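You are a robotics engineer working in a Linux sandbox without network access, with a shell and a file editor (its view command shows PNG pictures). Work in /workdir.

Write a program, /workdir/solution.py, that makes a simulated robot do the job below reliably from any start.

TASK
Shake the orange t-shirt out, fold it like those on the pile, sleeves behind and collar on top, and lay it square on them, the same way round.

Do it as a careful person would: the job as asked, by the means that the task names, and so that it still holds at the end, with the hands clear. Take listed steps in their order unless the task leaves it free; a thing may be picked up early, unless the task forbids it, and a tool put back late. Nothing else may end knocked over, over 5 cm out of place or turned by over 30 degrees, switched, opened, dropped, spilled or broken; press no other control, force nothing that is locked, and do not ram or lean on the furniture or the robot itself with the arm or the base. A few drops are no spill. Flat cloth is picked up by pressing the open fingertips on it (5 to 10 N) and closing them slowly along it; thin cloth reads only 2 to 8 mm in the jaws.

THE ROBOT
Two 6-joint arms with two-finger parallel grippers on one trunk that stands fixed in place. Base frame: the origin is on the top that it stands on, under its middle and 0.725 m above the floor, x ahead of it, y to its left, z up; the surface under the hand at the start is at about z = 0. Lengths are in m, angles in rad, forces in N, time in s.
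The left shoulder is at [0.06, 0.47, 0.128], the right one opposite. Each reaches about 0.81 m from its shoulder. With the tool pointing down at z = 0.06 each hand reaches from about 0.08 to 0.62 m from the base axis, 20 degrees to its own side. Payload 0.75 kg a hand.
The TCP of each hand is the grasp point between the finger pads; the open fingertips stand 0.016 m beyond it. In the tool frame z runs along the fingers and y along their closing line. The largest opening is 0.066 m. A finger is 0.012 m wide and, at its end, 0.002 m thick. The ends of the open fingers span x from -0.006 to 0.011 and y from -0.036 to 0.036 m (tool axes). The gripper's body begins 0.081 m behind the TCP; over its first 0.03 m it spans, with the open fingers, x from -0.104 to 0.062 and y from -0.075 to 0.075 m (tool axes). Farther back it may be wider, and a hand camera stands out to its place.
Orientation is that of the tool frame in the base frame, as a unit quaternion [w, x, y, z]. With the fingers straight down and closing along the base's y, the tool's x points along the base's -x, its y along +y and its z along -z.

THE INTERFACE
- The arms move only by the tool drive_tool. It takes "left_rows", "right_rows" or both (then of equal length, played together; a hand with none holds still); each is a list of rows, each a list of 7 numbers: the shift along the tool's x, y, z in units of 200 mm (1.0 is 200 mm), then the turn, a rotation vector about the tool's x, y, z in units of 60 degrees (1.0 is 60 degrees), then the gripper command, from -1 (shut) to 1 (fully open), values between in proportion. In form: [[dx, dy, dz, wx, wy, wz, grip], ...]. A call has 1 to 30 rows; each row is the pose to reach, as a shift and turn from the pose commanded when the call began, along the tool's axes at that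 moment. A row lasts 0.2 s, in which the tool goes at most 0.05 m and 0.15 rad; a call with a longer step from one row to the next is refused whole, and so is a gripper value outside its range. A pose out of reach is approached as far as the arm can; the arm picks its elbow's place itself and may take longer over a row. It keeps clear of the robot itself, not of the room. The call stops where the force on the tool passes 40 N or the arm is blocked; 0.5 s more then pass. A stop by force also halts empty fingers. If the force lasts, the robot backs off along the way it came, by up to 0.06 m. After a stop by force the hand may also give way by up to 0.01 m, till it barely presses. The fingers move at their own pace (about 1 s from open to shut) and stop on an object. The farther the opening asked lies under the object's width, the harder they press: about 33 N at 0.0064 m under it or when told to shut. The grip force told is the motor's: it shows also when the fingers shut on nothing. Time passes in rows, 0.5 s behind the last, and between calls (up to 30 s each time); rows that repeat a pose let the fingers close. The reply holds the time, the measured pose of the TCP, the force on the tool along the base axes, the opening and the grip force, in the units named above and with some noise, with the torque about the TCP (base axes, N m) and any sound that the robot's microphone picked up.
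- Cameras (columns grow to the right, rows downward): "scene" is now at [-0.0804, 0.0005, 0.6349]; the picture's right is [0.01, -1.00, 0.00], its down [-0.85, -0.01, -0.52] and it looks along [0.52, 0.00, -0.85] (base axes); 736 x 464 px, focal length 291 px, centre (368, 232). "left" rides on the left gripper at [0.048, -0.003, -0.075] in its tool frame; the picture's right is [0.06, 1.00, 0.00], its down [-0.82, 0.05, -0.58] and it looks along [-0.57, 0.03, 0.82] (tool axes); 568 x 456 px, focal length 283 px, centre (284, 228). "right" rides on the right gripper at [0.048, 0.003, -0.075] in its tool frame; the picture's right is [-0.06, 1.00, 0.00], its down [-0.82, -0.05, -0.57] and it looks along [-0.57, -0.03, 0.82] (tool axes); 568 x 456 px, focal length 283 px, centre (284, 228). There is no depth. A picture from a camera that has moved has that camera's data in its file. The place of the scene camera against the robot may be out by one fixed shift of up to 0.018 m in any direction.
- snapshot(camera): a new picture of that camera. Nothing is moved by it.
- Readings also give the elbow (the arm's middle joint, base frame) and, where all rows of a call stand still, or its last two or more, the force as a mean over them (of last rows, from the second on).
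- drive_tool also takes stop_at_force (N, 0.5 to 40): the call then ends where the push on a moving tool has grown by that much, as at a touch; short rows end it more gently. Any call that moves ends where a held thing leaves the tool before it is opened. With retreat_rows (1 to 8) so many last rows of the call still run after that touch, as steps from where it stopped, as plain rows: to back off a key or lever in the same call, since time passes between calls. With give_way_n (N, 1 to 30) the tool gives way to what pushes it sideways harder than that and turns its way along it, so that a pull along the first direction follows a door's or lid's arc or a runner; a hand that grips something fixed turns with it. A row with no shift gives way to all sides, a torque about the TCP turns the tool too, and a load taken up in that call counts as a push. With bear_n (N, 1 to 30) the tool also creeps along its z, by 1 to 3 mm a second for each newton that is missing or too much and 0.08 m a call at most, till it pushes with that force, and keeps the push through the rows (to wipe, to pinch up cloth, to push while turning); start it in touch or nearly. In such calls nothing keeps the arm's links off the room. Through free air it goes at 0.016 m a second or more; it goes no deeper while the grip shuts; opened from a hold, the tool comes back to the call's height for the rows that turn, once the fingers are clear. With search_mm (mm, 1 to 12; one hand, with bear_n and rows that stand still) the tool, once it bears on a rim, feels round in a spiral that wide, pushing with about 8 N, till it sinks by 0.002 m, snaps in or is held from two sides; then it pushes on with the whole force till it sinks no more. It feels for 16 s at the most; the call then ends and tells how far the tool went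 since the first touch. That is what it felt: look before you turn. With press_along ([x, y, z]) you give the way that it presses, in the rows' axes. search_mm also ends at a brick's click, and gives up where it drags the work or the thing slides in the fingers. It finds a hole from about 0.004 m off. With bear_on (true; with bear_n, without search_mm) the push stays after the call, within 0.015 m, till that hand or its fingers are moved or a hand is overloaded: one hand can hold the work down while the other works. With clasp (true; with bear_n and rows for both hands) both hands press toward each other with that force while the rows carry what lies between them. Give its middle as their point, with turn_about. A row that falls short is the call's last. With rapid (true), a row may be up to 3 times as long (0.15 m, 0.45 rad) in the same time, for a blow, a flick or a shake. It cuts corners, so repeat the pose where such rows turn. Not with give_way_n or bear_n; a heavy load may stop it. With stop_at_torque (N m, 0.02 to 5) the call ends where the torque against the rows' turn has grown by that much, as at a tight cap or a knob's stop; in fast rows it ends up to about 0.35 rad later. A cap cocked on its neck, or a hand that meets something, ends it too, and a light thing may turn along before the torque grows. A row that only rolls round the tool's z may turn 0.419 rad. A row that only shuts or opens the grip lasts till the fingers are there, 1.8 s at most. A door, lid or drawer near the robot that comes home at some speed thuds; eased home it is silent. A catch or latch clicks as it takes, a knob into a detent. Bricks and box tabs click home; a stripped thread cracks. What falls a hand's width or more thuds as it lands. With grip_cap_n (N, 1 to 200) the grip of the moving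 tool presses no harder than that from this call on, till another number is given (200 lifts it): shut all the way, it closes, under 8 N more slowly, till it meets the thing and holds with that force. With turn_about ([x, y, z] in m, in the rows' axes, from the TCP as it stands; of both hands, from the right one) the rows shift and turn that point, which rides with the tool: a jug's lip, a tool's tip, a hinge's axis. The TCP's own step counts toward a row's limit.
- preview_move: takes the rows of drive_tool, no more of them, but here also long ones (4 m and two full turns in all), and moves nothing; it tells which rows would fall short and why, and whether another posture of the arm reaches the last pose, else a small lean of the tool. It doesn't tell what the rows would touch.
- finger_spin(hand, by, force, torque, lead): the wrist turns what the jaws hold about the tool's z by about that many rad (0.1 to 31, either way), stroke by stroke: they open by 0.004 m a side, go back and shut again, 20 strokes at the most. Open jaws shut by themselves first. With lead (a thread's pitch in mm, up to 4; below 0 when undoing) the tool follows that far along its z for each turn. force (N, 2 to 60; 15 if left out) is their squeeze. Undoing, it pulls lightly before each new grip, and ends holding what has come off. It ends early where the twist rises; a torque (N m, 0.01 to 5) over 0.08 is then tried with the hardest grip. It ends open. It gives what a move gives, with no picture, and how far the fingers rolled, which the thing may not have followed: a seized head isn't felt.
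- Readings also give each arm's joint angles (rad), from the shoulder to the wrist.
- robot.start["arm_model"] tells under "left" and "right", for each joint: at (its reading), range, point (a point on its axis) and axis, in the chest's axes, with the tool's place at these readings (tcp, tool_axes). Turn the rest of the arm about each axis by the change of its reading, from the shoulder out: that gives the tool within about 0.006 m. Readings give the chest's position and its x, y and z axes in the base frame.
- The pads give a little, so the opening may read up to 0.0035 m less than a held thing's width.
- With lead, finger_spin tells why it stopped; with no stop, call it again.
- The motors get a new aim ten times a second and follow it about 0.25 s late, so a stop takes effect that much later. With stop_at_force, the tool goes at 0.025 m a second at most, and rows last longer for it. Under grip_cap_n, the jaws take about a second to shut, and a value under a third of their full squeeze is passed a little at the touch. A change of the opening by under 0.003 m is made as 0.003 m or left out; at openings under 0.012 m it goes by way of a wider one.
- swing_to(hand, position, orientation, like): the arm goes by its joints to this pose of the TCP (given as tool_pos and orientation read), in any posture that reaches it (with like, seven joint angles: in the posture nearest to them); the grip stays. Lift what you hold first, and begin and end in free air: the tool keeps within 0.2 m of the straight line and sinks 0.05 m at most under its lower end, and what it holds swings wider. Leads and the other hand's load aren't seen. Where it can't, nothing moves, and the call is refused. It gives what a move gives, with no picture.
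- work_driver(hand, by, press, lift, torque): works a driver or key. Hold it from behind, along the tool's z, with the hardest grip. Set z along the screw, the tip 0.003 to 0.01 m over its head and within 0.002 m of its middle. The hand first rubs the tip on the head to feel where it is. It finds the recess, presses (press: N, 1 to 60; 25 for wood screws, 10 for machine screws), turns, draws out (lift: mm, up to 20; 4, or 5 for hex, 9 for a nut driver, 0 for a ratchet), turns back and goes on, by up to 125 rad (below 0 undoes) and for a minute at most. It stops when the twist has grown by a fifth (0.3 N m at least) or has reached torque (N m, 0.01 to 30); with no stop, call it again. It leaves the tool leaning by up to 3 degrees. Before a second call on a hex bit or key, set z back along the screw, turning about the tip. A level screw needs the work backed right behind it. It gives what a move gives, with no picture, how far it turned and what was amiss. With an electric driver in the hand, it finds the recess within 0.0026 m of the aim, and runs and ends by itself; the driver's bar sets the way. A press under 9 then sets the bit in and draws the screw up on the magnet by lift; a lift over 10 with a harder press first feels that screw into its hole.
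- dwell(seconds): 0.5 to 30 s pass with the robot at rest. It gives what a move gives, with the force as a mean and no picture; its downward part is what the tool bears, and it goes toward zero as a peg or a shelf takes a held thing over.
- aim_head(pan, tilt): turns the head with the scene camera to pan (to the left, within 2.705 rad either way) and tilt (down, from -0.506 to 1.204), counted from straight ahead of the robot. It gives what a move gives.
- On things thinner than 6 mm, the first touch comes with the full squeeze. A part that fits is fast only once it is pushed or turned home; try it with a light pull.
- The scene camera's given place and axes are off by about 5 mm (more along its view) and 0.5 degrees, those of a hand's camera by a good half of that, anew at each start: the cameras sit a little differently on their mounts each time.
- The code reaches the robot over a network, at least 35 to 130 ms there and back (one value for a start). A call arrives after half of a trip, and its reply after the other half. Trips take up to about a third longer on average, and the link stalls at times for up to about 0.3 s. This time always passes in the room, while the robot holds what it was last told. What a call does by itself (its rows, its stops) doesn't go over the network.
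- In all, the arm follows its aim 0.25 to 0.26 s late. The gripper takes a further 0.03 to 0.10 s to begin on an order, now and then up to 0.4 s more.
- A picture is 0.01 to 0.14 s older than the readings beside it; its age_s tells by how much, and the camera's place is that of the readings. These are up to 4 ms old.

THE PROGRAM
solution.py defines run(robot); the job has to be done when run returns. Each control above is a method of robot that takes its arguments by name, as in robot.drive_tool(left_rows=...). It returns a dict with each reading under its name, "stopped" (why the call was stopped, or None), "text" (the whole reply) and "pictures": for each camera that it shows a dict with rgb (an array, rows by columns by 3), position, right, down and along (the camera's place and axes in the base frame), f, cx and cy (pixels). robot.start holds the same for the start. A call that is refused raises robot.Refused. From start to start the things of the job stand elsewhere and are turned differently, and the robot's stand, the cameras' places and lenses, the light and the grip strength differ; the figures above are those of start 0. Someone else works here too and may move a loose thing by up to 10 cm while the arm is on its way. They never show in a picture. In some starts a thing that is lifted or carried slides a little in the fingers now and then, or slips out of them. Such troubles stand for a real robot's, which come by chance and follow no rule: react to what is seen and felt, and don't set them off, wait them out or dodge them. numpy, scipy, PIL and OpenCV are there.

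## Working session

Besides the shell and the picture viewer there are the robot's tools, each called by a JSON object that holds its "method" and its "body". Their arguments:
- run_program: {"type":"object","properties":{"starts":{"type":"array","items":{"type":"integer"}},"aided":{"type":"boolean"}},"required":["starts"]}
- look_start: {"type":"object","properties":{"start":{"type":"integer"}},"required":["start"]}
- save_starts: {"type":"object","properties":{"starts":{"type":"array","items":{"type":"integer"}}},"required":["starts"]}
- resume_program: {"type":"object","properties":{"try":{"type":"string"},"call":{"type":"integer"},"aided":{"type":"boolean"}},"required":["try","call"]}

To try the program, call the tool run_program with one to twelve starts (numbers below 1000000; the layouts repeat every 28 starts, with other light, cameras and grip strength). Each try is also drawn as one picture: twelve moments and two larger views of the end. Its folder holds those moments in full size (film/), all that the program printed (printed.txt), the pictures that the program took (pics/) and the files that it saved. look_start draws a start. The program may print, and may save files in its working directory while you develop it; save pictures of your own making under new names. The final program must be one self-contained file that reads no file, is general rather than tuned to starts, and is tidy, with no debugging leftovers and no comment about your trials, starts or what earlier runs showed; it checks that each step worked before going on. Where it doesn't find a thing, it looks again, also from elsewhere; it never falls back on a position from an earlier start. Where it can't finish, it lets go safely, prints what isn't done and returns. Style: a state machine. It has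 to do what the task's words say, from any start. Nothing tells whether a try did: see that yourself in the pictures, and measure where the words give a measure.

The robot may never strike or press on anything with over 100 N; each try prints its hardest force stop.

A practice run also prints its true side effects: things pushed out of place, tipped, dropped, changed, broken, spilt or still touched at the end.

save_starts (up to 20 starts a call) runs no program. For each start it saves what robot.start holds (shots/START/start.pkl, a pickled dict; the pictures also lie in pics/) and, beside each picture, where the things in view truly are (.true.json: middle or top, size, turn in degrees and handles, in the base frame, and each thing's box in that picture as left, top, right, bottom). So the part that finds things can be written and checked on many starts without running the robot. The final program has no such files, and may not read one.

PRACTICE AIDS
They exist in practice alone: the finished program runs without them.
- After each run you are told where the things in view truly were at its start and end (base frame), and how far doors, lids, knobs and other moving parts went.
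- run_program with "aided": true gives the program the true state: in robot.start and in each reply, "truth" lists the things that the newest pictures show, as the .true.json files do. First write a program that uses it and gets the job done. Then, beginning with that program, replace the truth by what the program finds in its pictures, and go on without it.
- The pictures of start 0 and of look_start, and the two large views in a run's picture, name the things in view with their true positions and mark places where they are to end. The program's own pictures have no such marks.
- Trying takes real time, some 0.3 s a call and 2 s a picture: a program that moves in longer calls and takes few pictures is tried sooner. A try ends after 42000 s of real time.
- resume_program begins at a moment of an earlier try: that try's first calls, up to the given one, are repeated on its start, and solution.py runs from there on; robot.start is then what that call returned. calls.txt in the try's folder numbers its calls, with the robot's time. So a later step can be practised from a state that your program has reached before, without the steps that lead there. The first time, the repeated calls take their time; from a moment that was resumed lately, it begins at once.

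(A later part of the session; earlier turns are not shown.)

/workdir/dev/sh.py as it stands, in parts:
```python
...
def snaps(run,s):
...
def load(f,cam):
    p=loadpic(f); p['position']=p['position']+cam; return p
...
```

{"method": "run_program", "body": {"starts": [0,1,2,3,4,5,6,7,8,9,10,11], "aided": true}}

```text
start 0: the program ran to its end; ended at 96 s after 48 calls; force stops 0; side effects: guest tee is still touched; picture: runs/014_start0/film.png
truly, at the start (base frame, m): orange t-shirt middle [0.147, 0.124, 0.03], its own corners (two of the hem, then the upper outer ends) [[0.174, 0.148, 0.002], [0.219, 0.11, 0.002], [0.197, 0.145, 0.023], [0.129, 0.094, 0.001]], the middle of its top edge [0.184, 0.062, 0.003], 21% lying open
truly, at the end (base frame, m): orange t-shirt middle [0.327, -0.011, 0.017], its own corners (two of the hem, then the upper outer ends) [[0.304, 0.055, 0.001], [0.477, 0.154, 0.071], [0.138, 0.148, 0.003], [0.386, -0.246, 0.01]], the middle of its top edge [0.305, -0.021, 0.01], 50% lying open; folded teal t-shirt middle [0.48, -0.131, 0.031], turned 136.0 degrees; folded blue t-shirt middle [0.484, -0.132, 0.01], turned 134.0 degrees
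lay_by_diagonal: no shoulder lies flat

start 1: the program ran to its end; ended at 122 s after 66 calls; force stops 0; side effects: guest tee is still touched; picture: runs/014_start1/film.png
truly, at the start (base frame, m): orange t-shirt middle [0.129, 0.221, 0.03], its own corners (two of the hem, then the upper outer ends) [[0.161, 0.238, 0.002], [0.197, 0.191, 0.002], [0.182, 0.231, 0.023], [0.105, 0.196, 0.001]], the middle of its top edge [0.152, 0.152, 0.003], 21% lying open
truly, at the end (base frame, m): orange t-shirt middle [0.209, -0.059, 0.02], its own corners (two of the hem, then the upper outer ends) [[0.299, 0.143, 0.002], [0.205, 0.079, 0.009], [0.216, -0.14, 0.005], [0.139, -0.079, 0.001]], the middle of its top edge [0.128, -0.204, 0.01], 34% lying open; folded teal t-shirt middle [0.48, -0.06, 0.031], turned 136.0 degrees; folded blue t-shirt middle [0.484, -0.061, 0.01], turned 134.0 degrees
fold_onto_pile: stopped in row 4 (right hand): the held thing left the tool; the commanded pose is now the measured one

start 2: the program ran to its end; ended at 86 s after 48 calls; force stops 0; side effects: guest tee is still touched; picture: runs/014_start2/film.png
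truly, at the start (base frame, m): orange t-shirt middle [0.116, 0.174, 0.03], its own corners (two of the hem, then the upper outer ends) [[0.144, 0.197, 0.002], [0.188, 0.158, 0.002], [0.166, 0.194, 0.023], [0.097, 0.145, 0.001]], the middle of its top edge [0.151, 0.112, 0.003], 21% lying open
truly, at the end (base frame, m): orange t-shirt middle [0.326, -0.017, 0.017], its own corners (two of the hem, then the upper outer ends) [[0.303, 0.056, 0.002], [0.473, 0.146, 0.054], [0.144, 0.136, 0.003], [0.365, -0.247, 0.008]], the middle of its top edge [0.301, -0.04, 0.006], 50% lying open; folded teal t-shirt middle [0.48, -0.131, 0.031], turned 136.0 degrees; folded blue t-shirt middle [0.484, -0.132, 0.01], turned 134.0 degrees
lay_by_diagonal: no shoulder lies flat

start 3: the program ran to its end; ended at 92 s after 48 calls; force stops 0; side effects: guest tee is still touched; picture: runs/014_start3/film.png
truly, at the start (base frame, m): orange t-shirt middle [0.11, 0.153, 0.03], its own corners (two of the hem, then the upper outer ends) [[0.143, 0.17, 0.002], [0.178, 0.123, 0.002], [0.164, 0.162, 0.023], [0.087, 0.129, 0.001]], the middle of its top edge [0.132, 0.085, 0.003], 21% lying open
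truly, at the end (base frame, m): orange t-shirt middle [0.324, -0.02, 0.019], its own corners (two of the hem, then the upper outer ends) [[0.318, 0.047, 0.002], [0.467, 0.134, 0.055], [0.141, 0.133, 0.002], [0.373, -0.239, 0.011]], the middle of its top edge [0.282, -0.045, 0.006], 51% lying open; folded teal t-shirt middle [0.48, -0.131, 0.031], turned 136.0 degrees; folded blue t-shirt middle [0.484, -0.132, 0.01], turned 134.0 degrees
lay_by_diagonal: no shoulder lies flat

start 4: the program ran to its end; ended at 130 s after 63 calls; force stops 0; side effects: guest tee is still touched; picture: runs/014_start4/film.png
truly, at the start (base frame, m): orange t-shirt middle [0.207, 0.193, 0.03], its own corners (two of the hem, then the upper outer ends) [[0.237, 0.215, 0.002], [0.278, 0.173, 0.002], [0.259, 0.21, 0.023], [0.187, 0.165, 0.001]], the middle of its top edge [0.239, 0.129, 0.003], 21% lying open
truly, at the end (base frame, m): orange t-shirt middle [0.213, -0.021, 0.008], its own corners (two of the hem, then the upper outer ends) [[0.276, 0.168, 0.002], [0.26, 0.187, 0.002], [0.23, -0.117, 0.015], [0.137, -0.116, 0.001]], the middle of its top edge [0.155, -0.195, 0.002], 42% lying open; folded teal t-shirt middle [0.48, -0.131, 0.031], turned 136.0 degrees; folded blue t-shirt middle [0.484, -0.132, 0.01], turned 134.0 degrees
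fold_onto_pile: no room for the hand

start 5: the program ran to its end; ended at 139 s after 70 calls; force stops 0; side effects: none; picture: runs/014_start5/film.png
truly, at the start (base frame, m): orange t-shirt middle [0.163, 0.157, 0.03], its own corners (two of the hem, then the upper outer ends) [[0.197, 0.17, 0.002], [0.227, 0.119, 0.002], [0.218, 0.16, 0.023], [0.137, 0.135, 0.001]], the middle of its top edge [0.178, 0.086, 0.003], 21% lying open
truly, at the end (base frame, m): orange t-shirt middle [0.495, -0.069, 0.056], its own corners (two of the hem, then the upper outer ends) [[0.476, -0.188, 0.044], [0.397, -0.069, 0.06], [0.478, -0.124, 0.069], [0.439, -0.11, 0.048]], the middle of its top edge [0.431, -0.148, 0.044], 27% lying open

start 6: the program ran to its end; ended at 132 s after 72 calls; force stops 0; side effects: none; picture: runs/014_start6/film.png
truly, at the start (base frame, m): orange t-shirt middle [0.111, 0.254, 0.03], its own corners (two of the hem, then the upper outer ends) [[0.145, 0.269, 0.002], [0.178, 0.22, 0.002], [0.166, 0.26, 0.023], [0.087, 0.231, 0.001]], the middle of its top edge [0.13, 0.184, 0.003], 21% lying open
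truly, at the end (base frame, m): orange t-shirt middle [0.44, -0.112, 0.053], its own corners (two of the hem, then the upper outer ends) [[0.454, -0.25, 0.022], [0.315, -0.117, 0.055], [0.425, -0.157, 0.051], [0.406, -0.219, 0.039]], the middle of its top edge [0.337, -0.152, 0.048], 31% lying open; folded teal t-shirt middle [0.445, -0.095, 0.031], turned 136.0 degrees

start 7: the program ran to its end; ended at 130 s after 63 calls; force stops 0; side effects: guest tee is still touched; picture: runs/014_start7/film.png
truly, at the start (base frame, m): orange t-shirt middle [0.164, 0.262, 0.03], its own corners (two of the hem, then the upper outer ends) [[0.201, 0.265, 0.002], [0.215, 0.208, 0.002], [0.217, 0.249, 0.023], [0.133, 0.248, 0.001]], the middle of its top edge [0.158, 0.19, 0.003], 21% lying open
truly, at the end (base frame, m): orange t-shirt middle [0.201, -0.036, 0.009], its own corners (two of the hem, then the upper outer ends) [[0.289, 0.144, 0.002], [0.263, 0.178, 0.002], [0.2, -0.131, 0.011], [0.098, -0.099, 0.008]], the middle of its top edge [0.126, -0.198, 0.002], 44% lying open; folded teal t-shirt middle [0.48, -0.06, 0.031], turned 136.0 degrees; folded blue t-shirt middle [0.484, -0.061, 0.01], turned 134.0 degrees
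fold_onto_pile: no room for the hand

start 8: the program ran to its end; ended at 147 s after 70 calls; force stops 0; side effects: none; picture: runs/014_start8/film.png
truly, at the start (base frame, m): orange t-shirt middle [0.129, 0.133, 0.03], its own corners (two of the hem, then the upper outer ends) [[0.165, 0.135, 0.002], [0.178, 0.077, 0.002], [0.181, 0.119, 0.023], [0.097, 0.12, 0.001]], the middle of its top edge [0.121, 0.061, 0.003], 21% lying open
truly, at the end (base frame, m): orange t-shirt middle [0.462, -0.155, 0.057], its own corners (two of the hem, then the upper outer ends) [[0.515, -0.238, 0.023], [0.361, -0.106, 0.024], [0.399, -0.191, 0.063], [0.391, -0.206, 0.039]], the middle of its top edge [0.392, -0.236, 0.048], 33% lying open; folded teal t-shirt middle [0.48, -0.131, 0.031], turned 136.0 degrees

start 9: the program ran to its end; ended at 95 s after 48 calls; force stops 0; side effects: guest tee is still touched; picture: runs/014_start9/film.png
truly, at the start (base frame, m): orange t-shirt middle [0.126, 0.233, 0.03], its own corners (two of the hem, then the upper outer ends) [[0.163, 0.235, 0.002], [0.175, 0.178, 0.002], [0.179, 0.219, 0.023], [0.094, 0.221, 0.001]], the middle of its top edge [0.118, 0.162, 0.003], 21% lying open
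truly, at the end (base frame, m): orange t-shirt middle [0.327, -0.006, 0.017], its own corners (two of the hem, then the upper outer ends) [[0.298, 0.05, 0.002], [0.477, 0.148, 0.057], [0.162, 0.167, 0.014], [0.363, -0.252, 0.009]], the middle of its top edge [0.33, -0.011, 0.017], 48% lying open; folded teal t-shirt middle [0.48, -0.131, 0.031], turned 136.0 degrees; folded blue t-shirt middle [0.484, -0.132, 0.01], turned 134.0 degrees
lay_by_diagonal: no shoulder lies flat

start 10: the program ran to its end; ended at 92 s after 48 calls; force stops 0; side effects: guest tee is still touched; picture: runs/014_start10/film.png
truly, at the start (base frame, m): orange t-shirt middle [0.136, 0.215, 0.03], its own corners (two of the hem, then the upper outer ends) [[0.168, 0.232, 0.002], [0.203, 0.185, 0.002], [0.19, 0.225, 0.023], [0.112, 0.19, 0.001]], the middle of its top edge [0.158, 0.147, 0.003], 21% lying open
truly, at the end (base frame, m): orange t-shirt middle [0.362, -0.033, 0.031], its own corners (two of the hem, then the upper outer ends) [[0.496, 0.143, 0.051], [0.321, 0.065, 0.002], [0.395, -0.176, 0.025], [0.329, 0.082, 0.007]], the middle of its top edge [0.351, -0.102, 0.014], 27% lying open; folded teal t-shirt middle [0.48, -0.06, 0.031], turned 136.0 degrees; folded blue t-shirt middle [0.484, -0.061, 0.01], turned 134.0 degrees
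lay_by_diagonal: no shoulder lies flat

start 11: the program ran to its end; ended at 92 s after 48 calls; force stops 0; side effects: guest tee is still touched; picture: runs/014_start11/film.png
truly, at the start (base frame, m): orange t-shirt middle [0.133, 0.211, 0.03], its own corners (two of the hem, then the upper outer ends) [[0.163, 0.232, 0.002], [0.204, 0.19, 0.002], [0.185, 0.227, 0.023], [0.113, 0.184, 0.001]], the middle of its top edge [0.164, 0.146, 0.003], 21% lying open
truly, at the end (base frame, m): orange t-shirt middle [0.372, -0.024, 0.038], its own corners (two of the hem, then the upper outer ends) [[0.484, 0.176, 0.043], [0.337, 0.093, 0.002], [0.365, -0.165, 0.042], [0.359, 0.036, 0.023]], the middle of its top edge [0.324, -0.105, 0.002], 23% lying open; folded teal t-shirt middle [0.48, -0.06, 0.031], turned 136.0 degrees; folded blue t-shirt middle [0.484, -0.061, 0.01], turned 134.0 degrees
lay_by_diagonal: no shoulder lies flat
```

```bash
cd /workdir/dev; for s in 0 1 2 3 4 5 6 7 8 9 10 11; do echo "== $s" $(grep -E "SPREAD|HEM|SHOULDER|TROUBLE|^LENGTH 0.3[0-9]* *$" ../runs/014_start$s/log.txt | cut -c1-70 | tr '\n' ';'); done; COLS=6 RES=0.0022 BOX="(-0.05,0.58),(-0.34,0.34)" python3 sh.py 014 lay_by_sleeves,lay_by_diagonal
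```

```text
== 0 SPREAD 0.199 0.141;HEM 0.913 197.732 [0.332 0.31 ];SHOULDER 0.462 210.513 [ 0.182 -0.122] False;TROUBLE no shoulder lies flat;
== 1 SPREAD 0.167 0.143;HEM 1.0 204.688 [0.306 0.328];SHOULDER 0.968 204.131 [ 0.158 -0.097] True;TROUBLE stopped in row 4 (right hand): the held thing left the tool; t;
== 2 SPREAD 0.157 0.113;HEM 1.0 199.75 [0.318 0.308];SHOULDER 0.516 238.14 [ 0.295 -0.118] True;TROUBLE no shoulder lies flat;
== 3 SPREAD 0.185 0.139;HEM 1.0 196.355 [0.322 0.292];SHOULDER 0.527 211.095 [ 0.183 -0.134] True;TROUBLE no shoulder lies flat;
== 4 SPREAD 0.263 0.201;HEM 1.0 201.046 [0.304 0.315];SHOULDER 0.925 208.337 [ 0.171 -0.101] True;TROUBLE no room for the hand;
== 5 LENGTH 0.39;SPREAD 0.167 0.125;HEM 0.935 200.929 [0.317 0.319];SHOULDER 0.946 206.002 [ 0.16 -0.114] True;
== 6 SPREAD 0.137 0.099;HEM 1.0 205.243 [0.305 0.326];SHOULDER 0.978 206.391 [ 0.16 -0.107] True;
== 7 SPREAD 0.229 0.157;HEM 1.0 199.471 [0.325 0.311];SHOULDER 0.699 213.481 [ 0.186 -0.124] True;TROUBLE no room for the hand;
== 8 SPREAD 0.121 0.067;HEM 1.0 199.698 [0.31 0.299];SHOULDER 0.613 220.485 [ 0.204 -0.119] True;
== 9 SPREAD 0.185 0.129;HEM 0.935 196.992 [0.324 0.298];SHOULDER 0.484 231.252 [ 0.289 -0.09 ] False;TROUBLE no shoulder lies flat;
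== 10 SPREAD 0.213 0.153;HEM 0.783 225.066 [0.227 0.245];SHOULDER 0.312 196.103 [ 0.312 -0.187] False;TROUBLE no shoulder lies flat;
== 11 SPREAD 0.211 0.179;HEM 0.783 240.657 [0.137 0.149];SHOULDER 0.43 174.9 [ 0.32 -0.065] True;TROUBLE no shoulder lies flat;
```

View /workdir/dev/o.png

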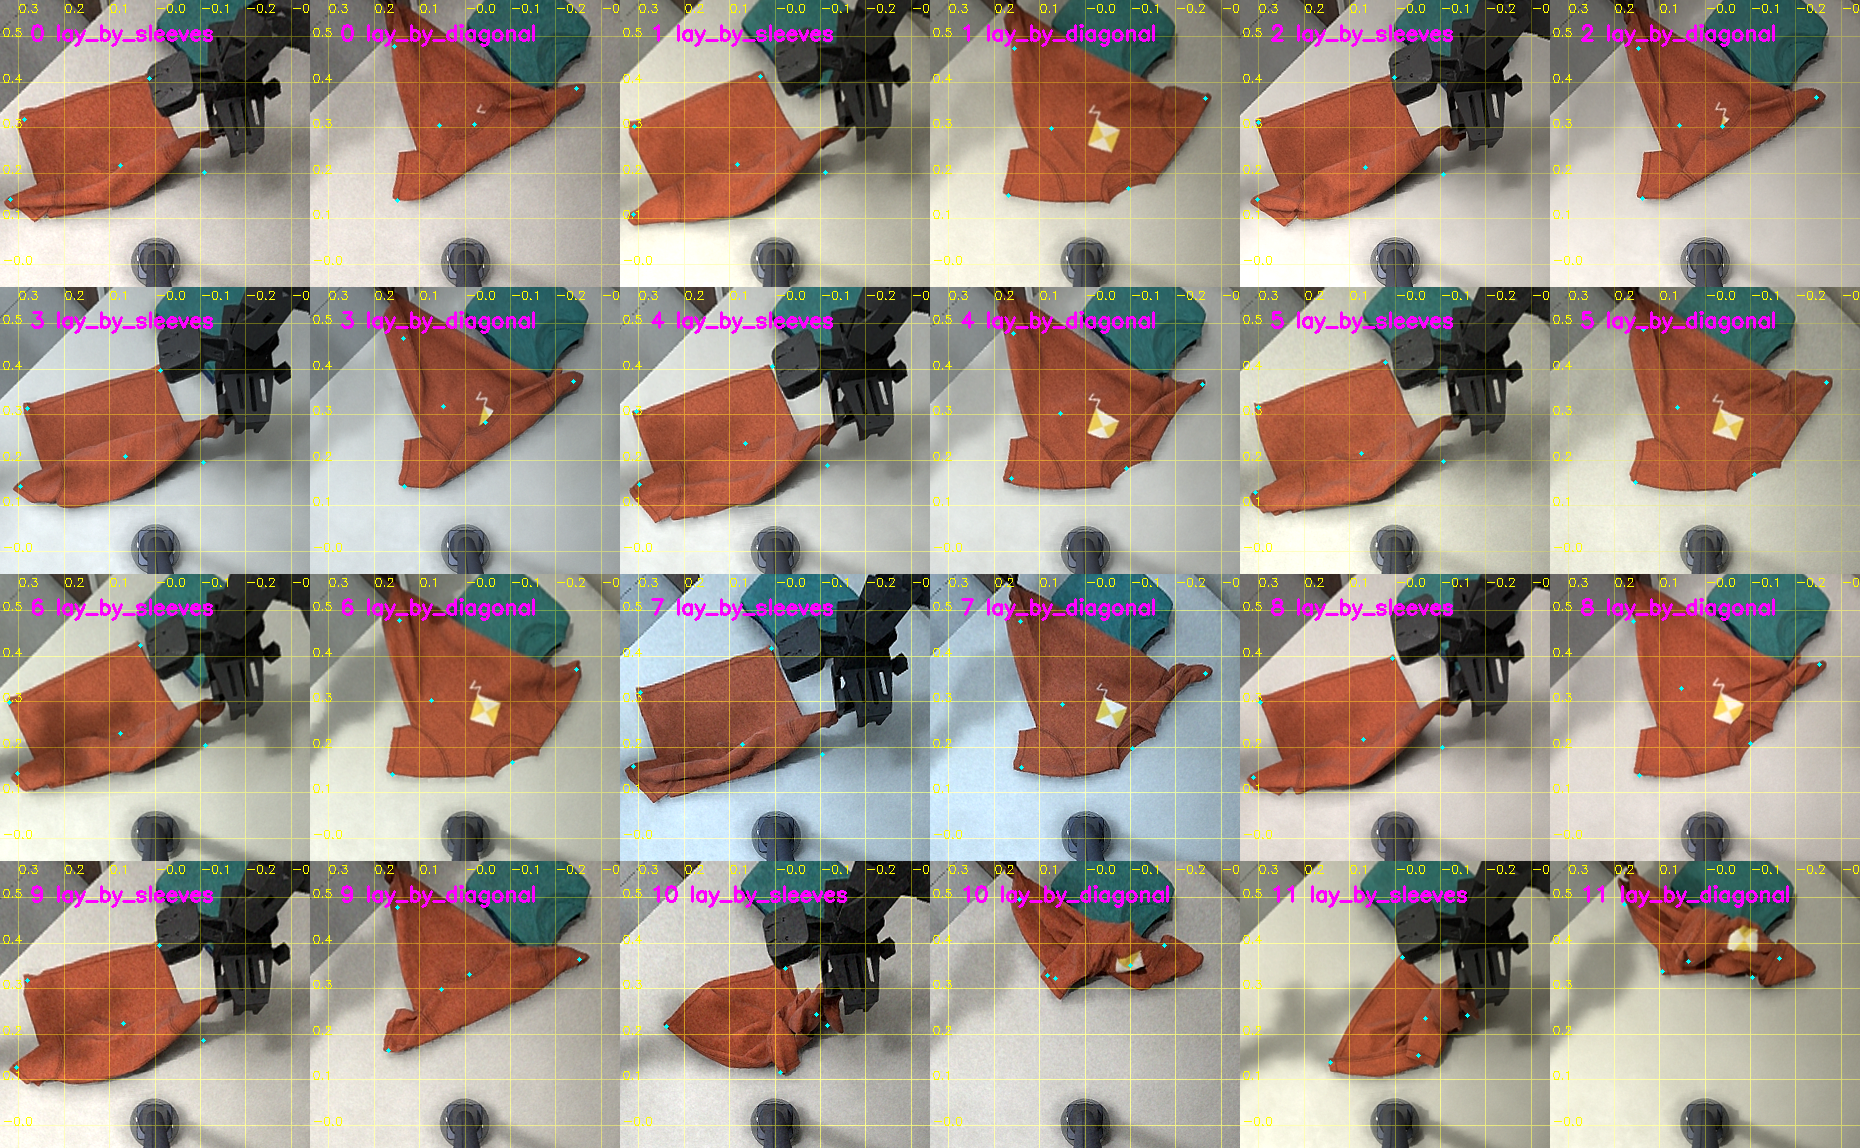

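```bash
cd /workdir/dev; COLS=6 RES=0.0016 BOX="(0.0,0.46),(-0.28,0.24)" python3 sh.py 014 fold_onto_pile 1,4,5,6,7,8; cp o.png o1.png; COLS=4 python3 sh.py 014 hangG,hangP,placed,end 5,6,8 raw; python3 -c "
import cv2,numpy as np
a,b=cv2.imread('o1.png'),cv2.imread('o.png'); a=cv2.resize(a,(b.shape[1],a.shape[0]*b.shape[1]//a.shape[1])); cv2.imwrite('o.png',np.vstack([a,b]))"; for s in 1 4 5 6 7 8; do echo "== $s" $(grep VARIANT ../runs/014_start$s/log.txt); grep -A9 STRIP ../runs/014_start$s/log.txt | grep -E "STRIP|PINCH|GAPS" | cut -c1-160; done
```

```text
== 1 VARIANT {'troubles': 1, 'span': 0.361, 'tilt': 0.3, 'end': 0.075, 'peel': 0.07, 'lift': 0.24, 'open': 0.04, 'ready': (-0.145, 0.225)}
STRIP 0.733 [-0.019  0.017] [[-0.088, 0.067], [-0.084, 0.072], [-0.082, 0.076], [-0.082, 0.08], [-0.082, 0.084]] [-0.    -0.424]
PINCH left [0.168 0.008 0.024] [0.167 0.004 0.022] 0.003
PINCH right [ 0.295 -0.053  0.027] [ 0.3   -0.049  0.016] 0.0
PINCH right [ 0.295 -0.053  0.027] [ 0.298 -0.048  0.016] 0.002
== 4 VARIANT {'troubles': 1, 'span': 0.353, 'tilt': 0.3, 'end': 0.085, 'peel': 0.07, 'lift': 0.24, 'open': 0.04, 'ready': (-0.12, 0.25)}
STRIP 0.9 [-0.002  0.009] [[-0.07, 0.082], [-0.07, 0.083], [-0.066, 0.085], [-0.06, 0.091], [-0.056, 0.1]] [-0.    -0.434]
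PINCH left [0.157 0.021 0.024] [0.156 0.017 0.021] 0.003
PINCH right [ 0.285 -0.037  0.027] [ 0.286 -0.036  0.018] 0.002
GAPS [ 0.002 -0.001  0.008  0.02   0.022  0.023  0.024]
== 5 VARIANT {'troubles': 1, 'span': 0.361, 'tilt': 0.3, 'end': 0.085, 'peel': 0.0, 'lift': 0.5, 'open': 0.04, 'ready': (-0.12, 0.25)}
STRIP 0.833 [-0.008  0.015] [[-0.064, 0.088], [-0.065, 0.089], [-0.064, 0.092], [-0.065, 0.095], [-0.066, 0.096]] [-0.    -0.423]
PINCH left [0.154 0.02  0.024] [0.156 0.017 0.022] 0.004
PINCH right [ 0.279 -0.045  0.027] [ 0.278 -0.044  0.02 ] 0.008
== 6 VARIANT {'troubles': 1, 'span': 0.353, 'tilt': 0.15, 'end': 0.085, 'peel': 0.0, 'lift': 0.24, 'open': 0.032, 'ready': (-0.145, 0.225)}
STRIP 0.9 [0.002 0.017] [[-0.074, 0.072], [-0.073, 0.076], [-0.07, 0.082], [-0.069, 0.088], [-0.066, 0.095]] [-0.    -0.423]
PINCH left [0.159 0.012 0.024] [0.161 0.01  0.023] 0.003
PINCH right [ 0.286 -0.047  0.027] [ 0.29  -0.044  0.02 ] 0.0
PINCH right [ 0.286 -0.047  0.027] [ 0.289 -0.043  0.021] 0.002
== 7 VARIANT {'troubles': 1, 'span': 0.361, 'tilt': 0.15, 'end': 0.085, 'peel': 0.07, 'lift': 0.24, 'open': 0.032, 'ready': (-0.145, 0.225)}
STRIP 0.933 [-0.001  0.015] [[-0.063, 0.088], [-0.066, 0.089], [-0.069, 0.09], [-0.067, 0.095], [-0.067, 0.097]] [-0.    -0.414]
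PINCH left [0.155 0.02  0.024] [0.155 0.017 0.021] 0.003
PINCH right [ 0.28  -0.045  0.027] [ 0.281 -0.044  0.017] 0.002
GAPS [0.007 0.002 0.009 0.023 0.024 0.025 0.026]
== 8 VARIANT {'troubles': 1, 'span': 0.353, 'tilt': 0.3, 'end': 0.075, 'peel': 0.0, 'lift': 0.5, 'open': 0.032, 'ready': (-0.145, 0.225)}
STRIP 0.6 [ 0.032 -0.02 ] [[-0.069, 0.078], [-0.074, 0.076], [-0.082, 0.076], [-0.081, 0.08], [-0.093, 0.087]] [-0.    -0.413]
PINCH left [0.184 0.046 0.024] [0.186 0.044 0.019] 0.003
PINCH right [ 0.307 -0.023  0.027] [ 0.308 -0.021  0.017] 0.002
```

View /workdir/dev/o.png

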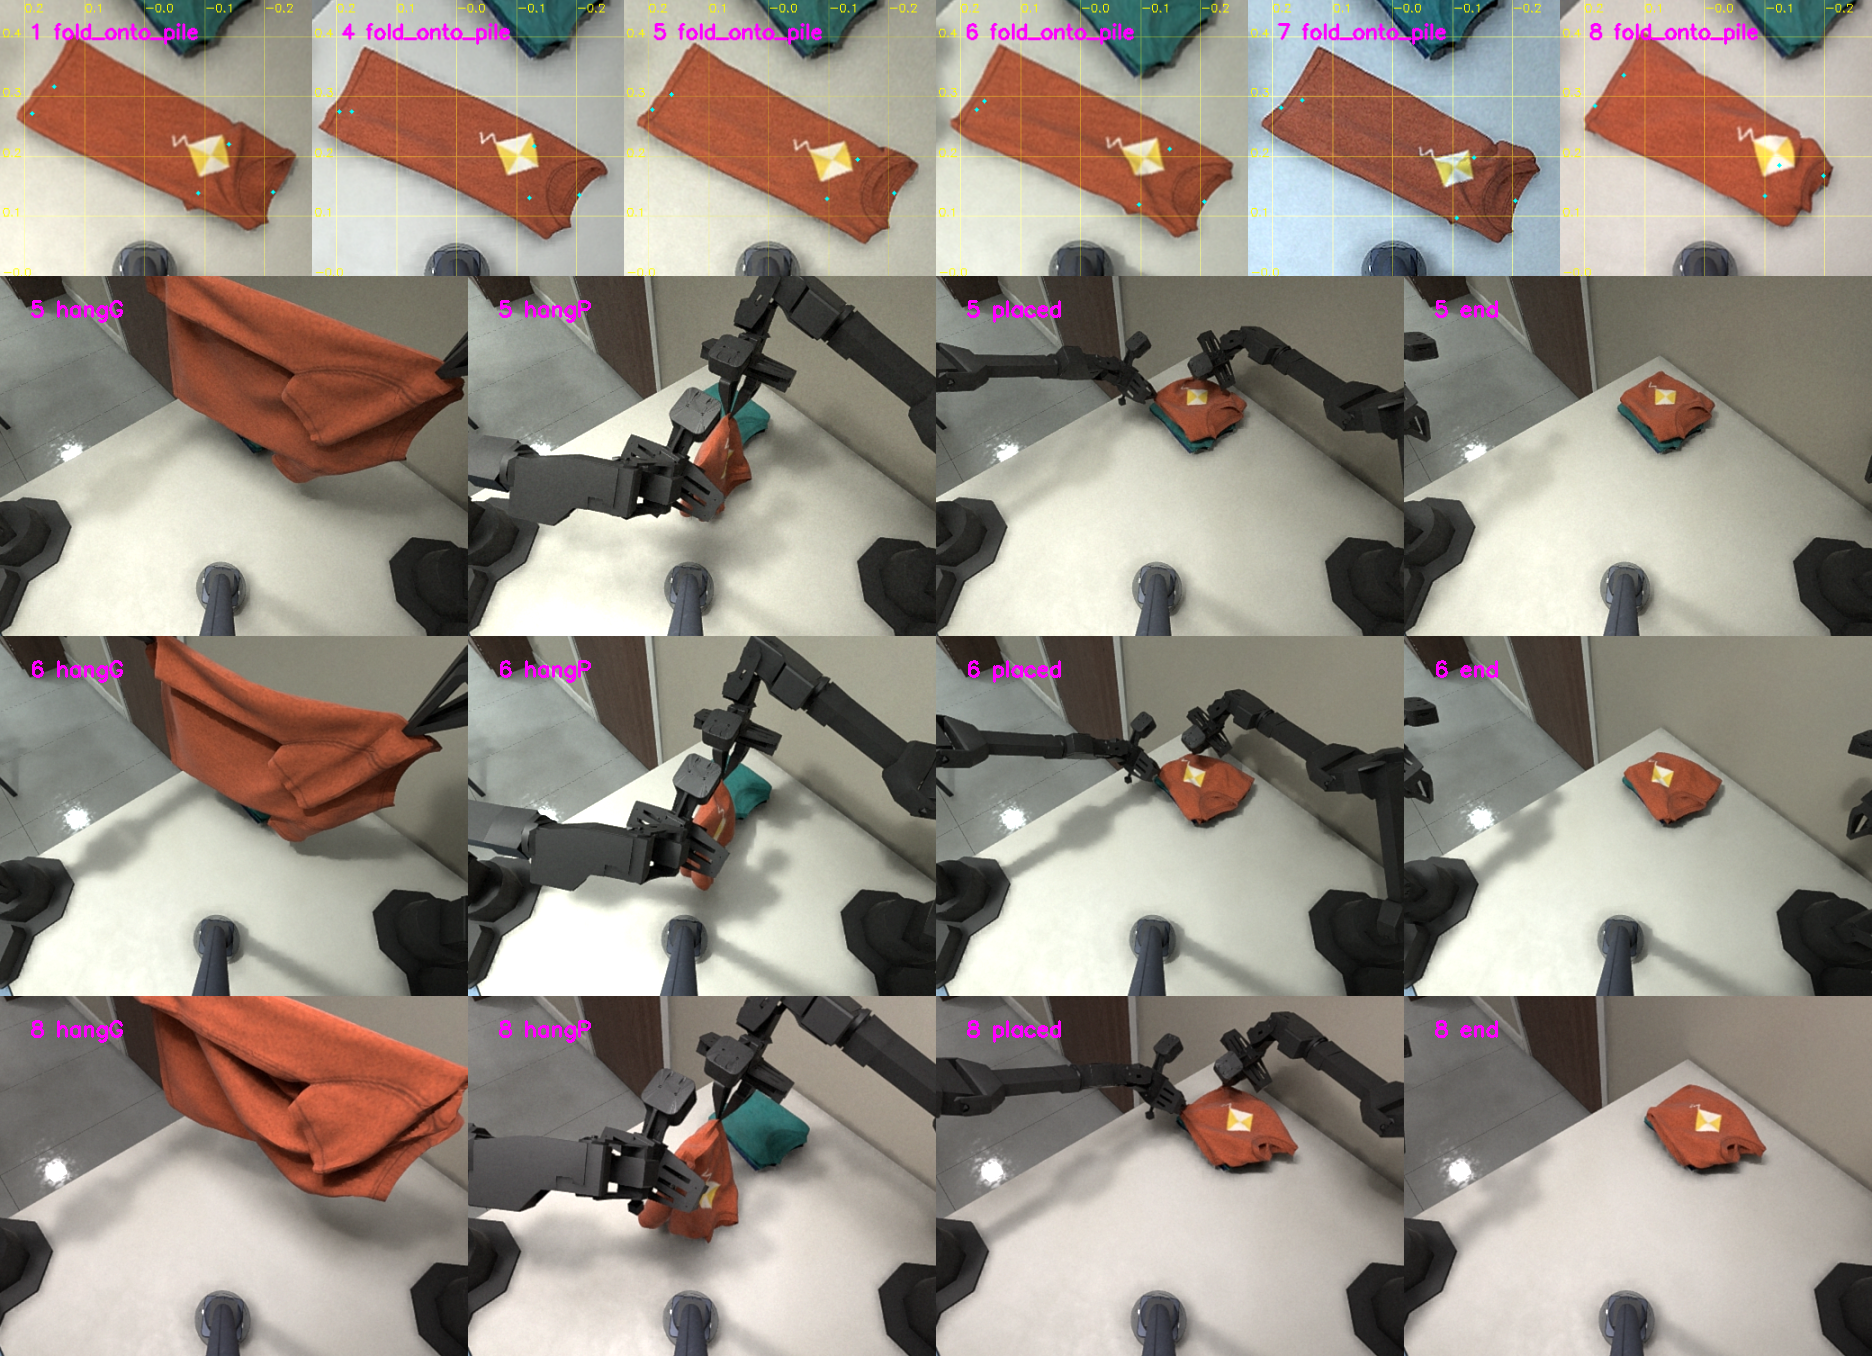

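```bash
cd /workdir/dev; Z=0.055 COLS=3 RES=0.0007 BOX="(0.26,0.68),(-0.32,0.1)" python3 sh.py 014 end 5,6,8; cp o.png o1.png; ls ../runs/014_start5/film | tr '\n' ' '; python3 - <<'E'
import cv2,numpy as np,pickle
a=cv2.imread('o1.png'); row=[]
for s in(5,6,8):
    f=cv2.imread(f'/workdir/runs/014_start{s}/film.png'); print(f.shape); h,w=f.shape[:2]
    row.append(cv2.resize(f[int(h*.58):],(a.shape[1],int(h*.42*a.shape[1]/w))))
    r=pickle.load(open(f'/workdir/runs/014_start{s}/rec.pkl','rb')); print([x[3]['truth'] for x in r if x[3].get('truth')][-1][0])
cv2.imwrite('o.png',np.vstack([a]+row[:2]))
E
```

```text
00_0s.png 01_8s.png 02_24s.png 03_29s.png 04_48s.png 05_60s.png 06_80s.png 07_92s.png 08_110s.png 09_117s.png 10_133s.png 11_139s.png (1000, 1280, 3)
{'name': 'orange t-shirt', 'centre': [0.495, -0.069, 0.056], 'corners': [[0.5, 0.065, 0.059], [0.364, -0.053, 0.05], [0.509, -0.204, 0.051], [0.62, -0.052, 0.062]], 'top_z': 0.082, 'own_corners': [[0.476, -0.188, 0.044], [0.397, -0.069, 0.06], [0.478, -0.124, 0.069], [0.439, -0.11, 0.048]], 'lies_open': 0.27, 'neck': [0.431, -0.148, 0.044]}
(1000, 1280, 3)
{'name': 'orange t-shirt', 'centre': [0.44, -0.112, 0.053], 'corners': [[0.3, -0.075, 0.06], [0.472, -0.261, 0.039], [0.555, -0.085, 0.045], [0.453, 0.032, 0.062]], 'top_z': 0.081, 'own_corners': [[0.454, -0.25, 0.022], [0.315, -0.117, 0.055], [0.425, -0.157, 0.051], [0.406, -0.219, 0.039]], 'lies_open': 0.31, 'neck': [0.337, -0.152, 0.048]}
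(1000, 1280, 3)
{'name': 'orange t-shirt', 'centre': [0.462, -0.155, 0.057], 'corners': [[0.341, -0.127, 0.049], [0.394, -0.282, 0.067], [0.594, -0.136, 0.047], [0.481, -0.004, 0.049]], 'top_z': 0.09, 'own_corners': [[0.515, -0.238, 0.023], [0.361, -0.106, 0.024], [0.399, -0.191, 0.063], [0.391, -0.206, 0.039]], 'lies_open': 0.33, 'neck': [0.392, -0.236, 0.048]}
```

View /workdir/dev/o.png

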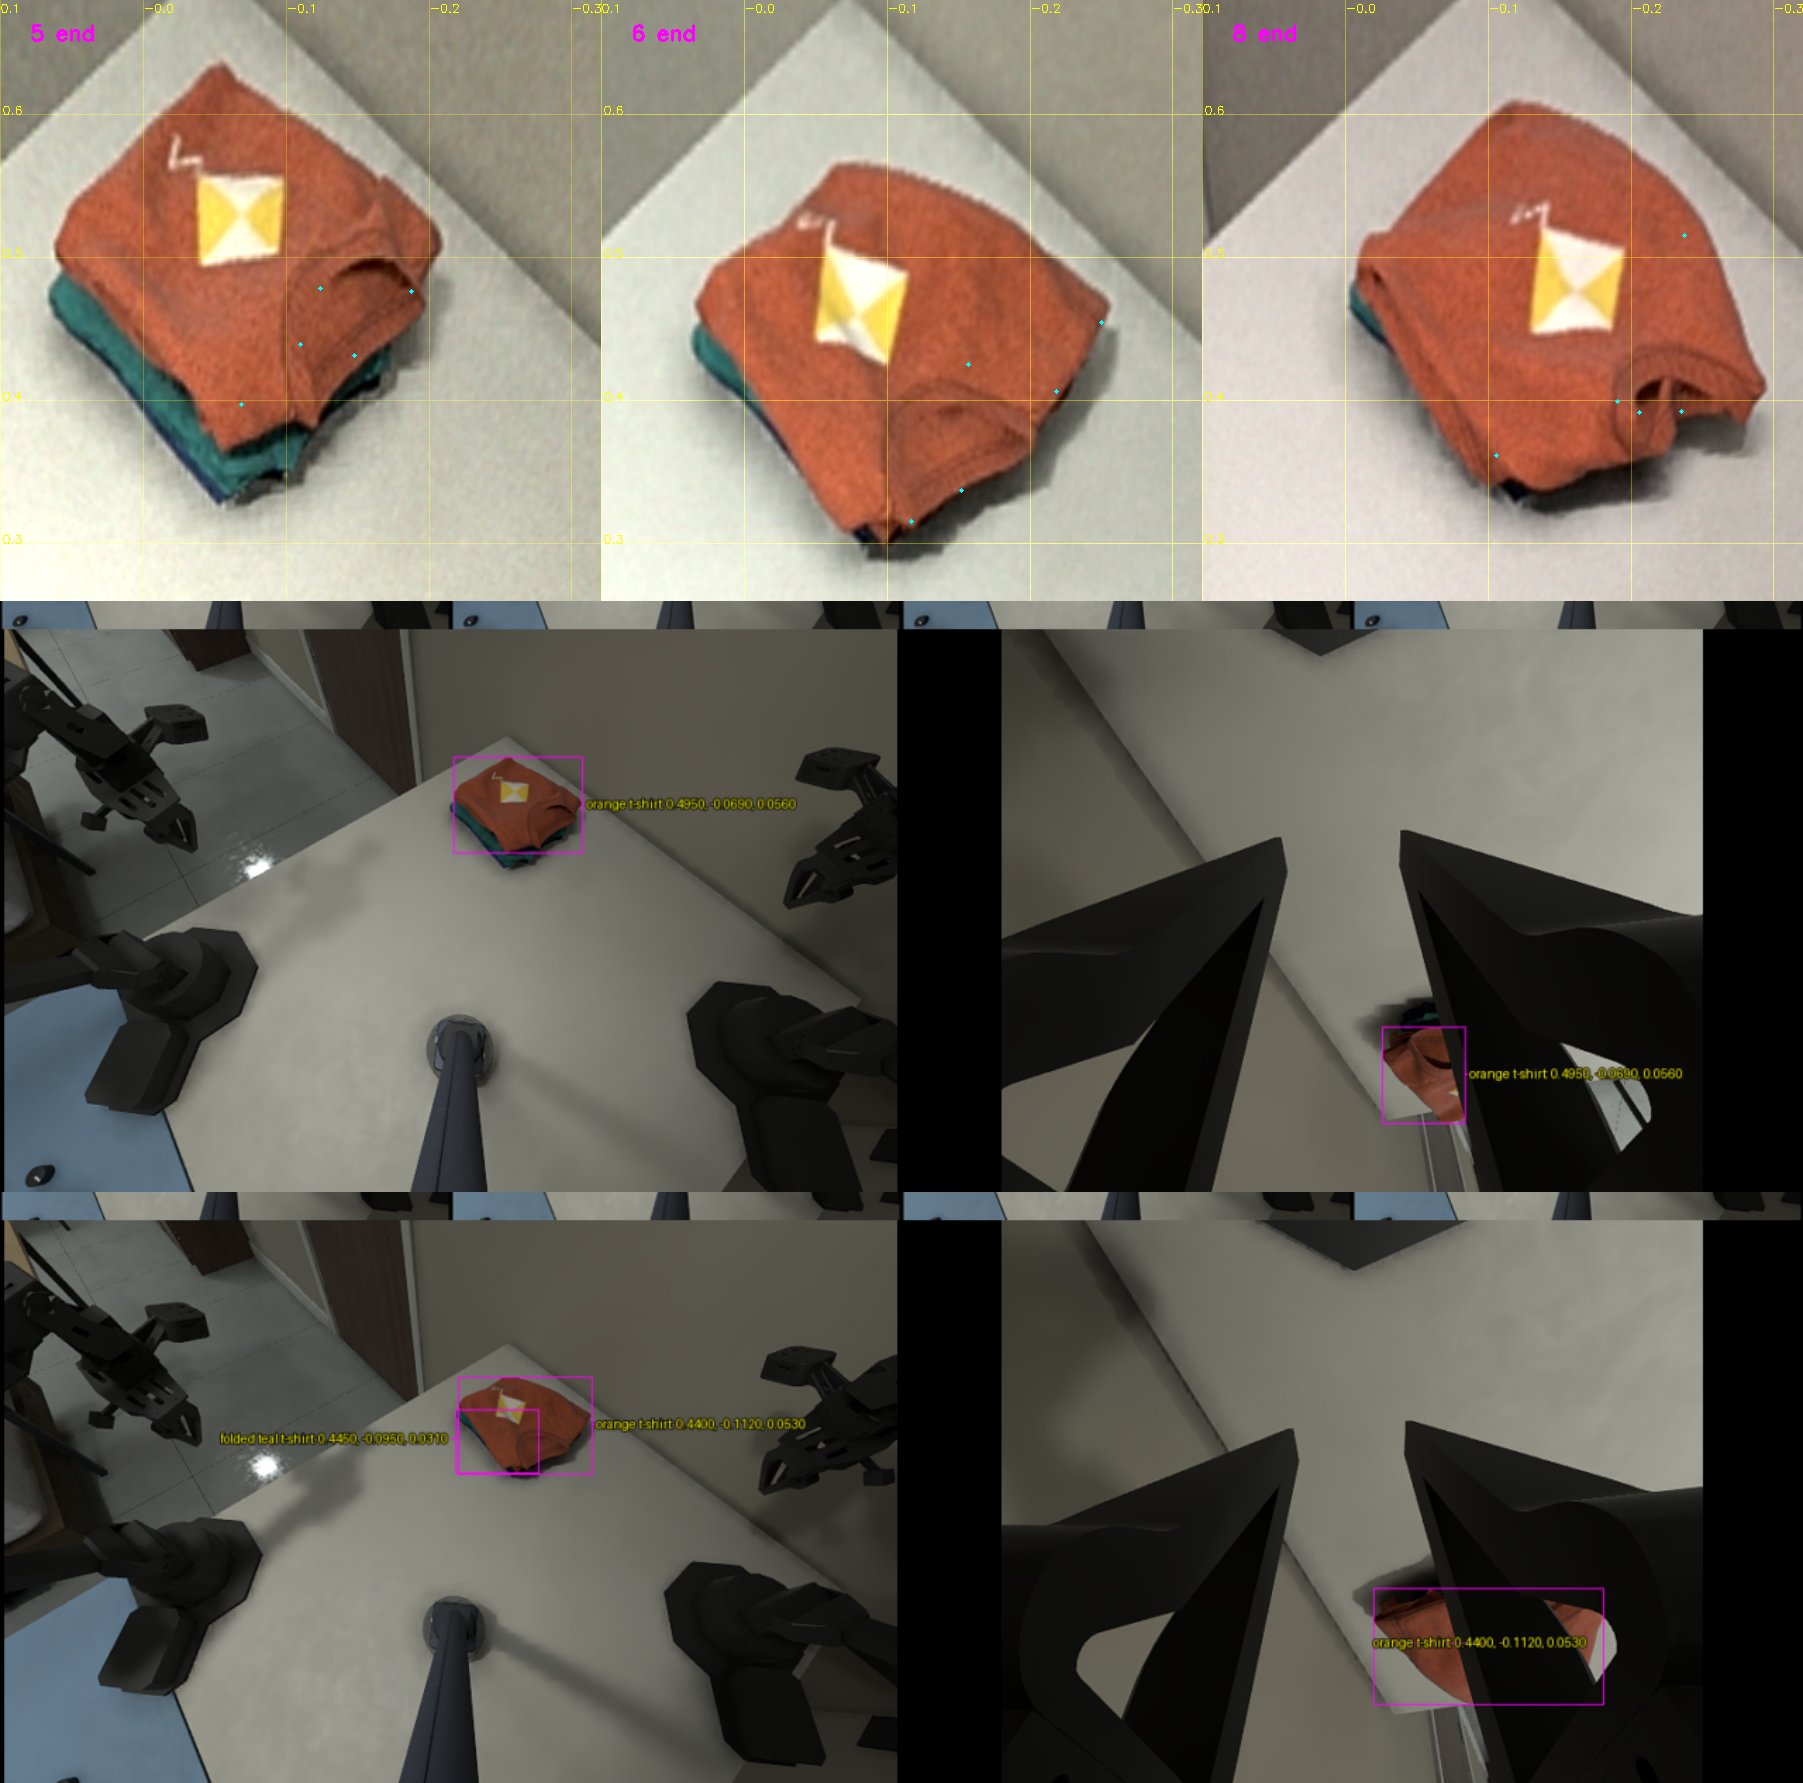

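```bash
cd /workdir/dev; python3 - <<'E'
from sh import *
ims=[]
for s in (0,2,3,9,1,5,7,8):
    L,cam=snaps('014',s); f=[x[1] for x in L if x[0]=='hangA'][0]
    im=cv2.imread(f)[:300,170:640]; cv2.putText(im,str(s),(10,280),0,1,(255,0,255),2); ims.append(im)
for s in (10,10,11,11):
    L,cam=snaps('014',s); f=[x[1] for x in L if x[0]==('hang2' if len(ims)%2==0 else 'spread')][0]
    im=cv2.imread(f)[60*(len(ims)%2):][:300,140:610]; cv2.putText(im,str(s),(10,280),0,1,(255,0,255),2); ims.append(im)
cv2.imwrite('o.png',np.vstack([np.hstack(ims[i:i+4]) for i in range(0,12,4)]))
E
grep -E "snap|PINCH|LENGTH" ../runs/014_start10/log.txt | head -14 | cut -c1-170; grep -E "t=" ../runs/014_start5/log.txt | awk '{print $1,$2,$3,$4,$5}' | tr '\n' ';' | cut -c1-2200
```

```text
  #2 snap scene [[0.168, 0.232, 0.002], [0.203, 0.185, 0.002], [0.19, 0.225, 0.023], [0.112, 0.19, 0.001]] [0.158, 0.147, 0.003] 0.21
  #3 snap scene [[0.168, 0.232, 0.002], [0.203, 0.185, 0.002], [0.19, 0.225, 0.023], [0.112, 0.19, 0.001]] [0.158, 0.147, 0.003] 0.21
  #9 snap scene [[0.184, 0.101, 0.148], [0.208, 0.06, 0.169], [0.226, 0.028, 0.194], [0.128, 0.059, 0.143]] [0.2, 0.027, 0.238] 0.12
LENGTH 0.413
  #11 snap scene [[0.198, -0.097, 0.002], [0.221, -0.175, 0.001], [0.2, -0.291, 0.001], [0.119, -0.137, 0.001]] [0.188, -0.283, 0.023] 0.22
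PINCH left [ 0.197 -0.106  0.025] [ 0.192 -0.109  0.019] 0.004
  #17 snap scene [[0.207, -0.058, 0.558], [0.231, 0.008, 0.321], [0.274, -0.098, 0.11], [0.138, -0.082, 0.261]] [0.193, -0.053, 0.17] 0.12
LENGTH 0.533
  #19 snap scene [[0.2, 0.273, 0.299], [0.241, 0.316, 0.036], [0.291, -0.013, 0.001], [0.133, 0.17, 0.004]] [0.189, 0.101, 0.002] 0.26
PINCH right [ 0.21  -0.014  0.025] [ 0.207 -0.012  0.019] 0.003
  #25 snap scene [[0.297, 0.322, 0.382], [0.336, 0.15, 0.173], [0.34, -0.135, 0.323], [0.28, 0.146, 0.107]] [0.284, -0.079, 0.234] 0.18
  #27 snap scene [[0.155, 0.307, 0.026], [0.3, 0.164, 0.01], [0.184, -0.134, 0.007], [0.347, 0.163, 0.006]] [0.23, -0.07, 0.002] 0.47
  #29 snap scene [[0.154, 0.32, 0.002], [0.3, 0.164, 0.01], [0.184, -0.134, 0.007], [0.347, 0.163, 0.006]] [0.23, -0.07, 0.002] 0.48
PINCH left [0.337 0.165 0.025] [0.336 0.162 0.018] 0.003
#4 t=3.2 (11s) n=4 rapid;#5 t=4.2 (27s) n=2 |;#6 t=6.1 (136s) n=1 |;#7 t=8.5 (245s) n=7 rapid;#8 t=10.6 (324s) n=5 rapid;#10 t=12.9 (408s) n=8 rapid;#12 t=15.3 (498s) n=8 rapid;#13 t=16.2 (528s) n=2 |;#14 t=24.0 (808s) n=9 bear_n;#15 t=26.8 (897s) n=9 rapid;#16 t=29.0 (946s) n=5 rapid;#18 t=31.9 (1003s) n=11 rapid;#20 t=34.0 (1052s) n=7 rapid;#21 t=35.0 (1075s) n=2 |;#22 t=43.4 (1340s) n=9 bear_n;#23 t=45.6 (1412s) n=8 rapid;#24 t=47.5 (1469s) n=5 rapid;#26 t=50.5 (1564s) n=11 rapid;#28 t=53.8 (1662s) n=10 rapid;#30 t=55.5 (1710s) n=4 rapid;#31 t=56.5 (1736s) n=2 |;#32 t=60.2 (1849s) n=9 bear_n;#33 t=62.2 (1910s) n=7 rapid;#34 t=64.1 (1967s) n=5 rapid;#35 t=66.5 (2035s) n=9 rapid;#36 t=68.3 (2079s) n=3 rapid;#38 t=70.4 (2134s) n=7 rapid;#39 t=71.4 (2158s) n=2 |;#40 t=79.8 (2424s) n=9 bear_n;#41 t=81.8 (2487s) n=7 rapid;#42 t=84.6 (2551s) n=7 rapid;#44 t=85.8 (2582s) n=3 rapid;#45 t=88.8 (2654s) n=11 |;#46 t=91.5 (2734s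) n=7 rapid;#48 t=93.5 (2795s) n=5 rapid;#49 t=94.4 (2832s) n=2 |;#50 t=102.2 (3123s) n=9 bear_n;#51 t=104.3 (3178s) n=7 rapid;#52 t=106.8 (3225s) n=7 rapid;#54 t=108.1 (3248s) n=3 rapid;#55 t=110.4 (3285s) n=9 |;#57 t=112.7 (3326s) n=8 |;#58 t=116.5 (3364s) n=12 rapid;#60 t=120.3 (3375s) n=10 rapid;#61 t=121.3 (3383s) n=2 |;#62 t=129.5 (3618s) n=9 bear_n;#63 t=130.9 (3653s) n=4 rapid;#65 t=132.7 (3687s) n=6 |;#67 t=135.2 (3744s) n=9 |;#69 t=139.2 (3791s) n=15 rapid;
```

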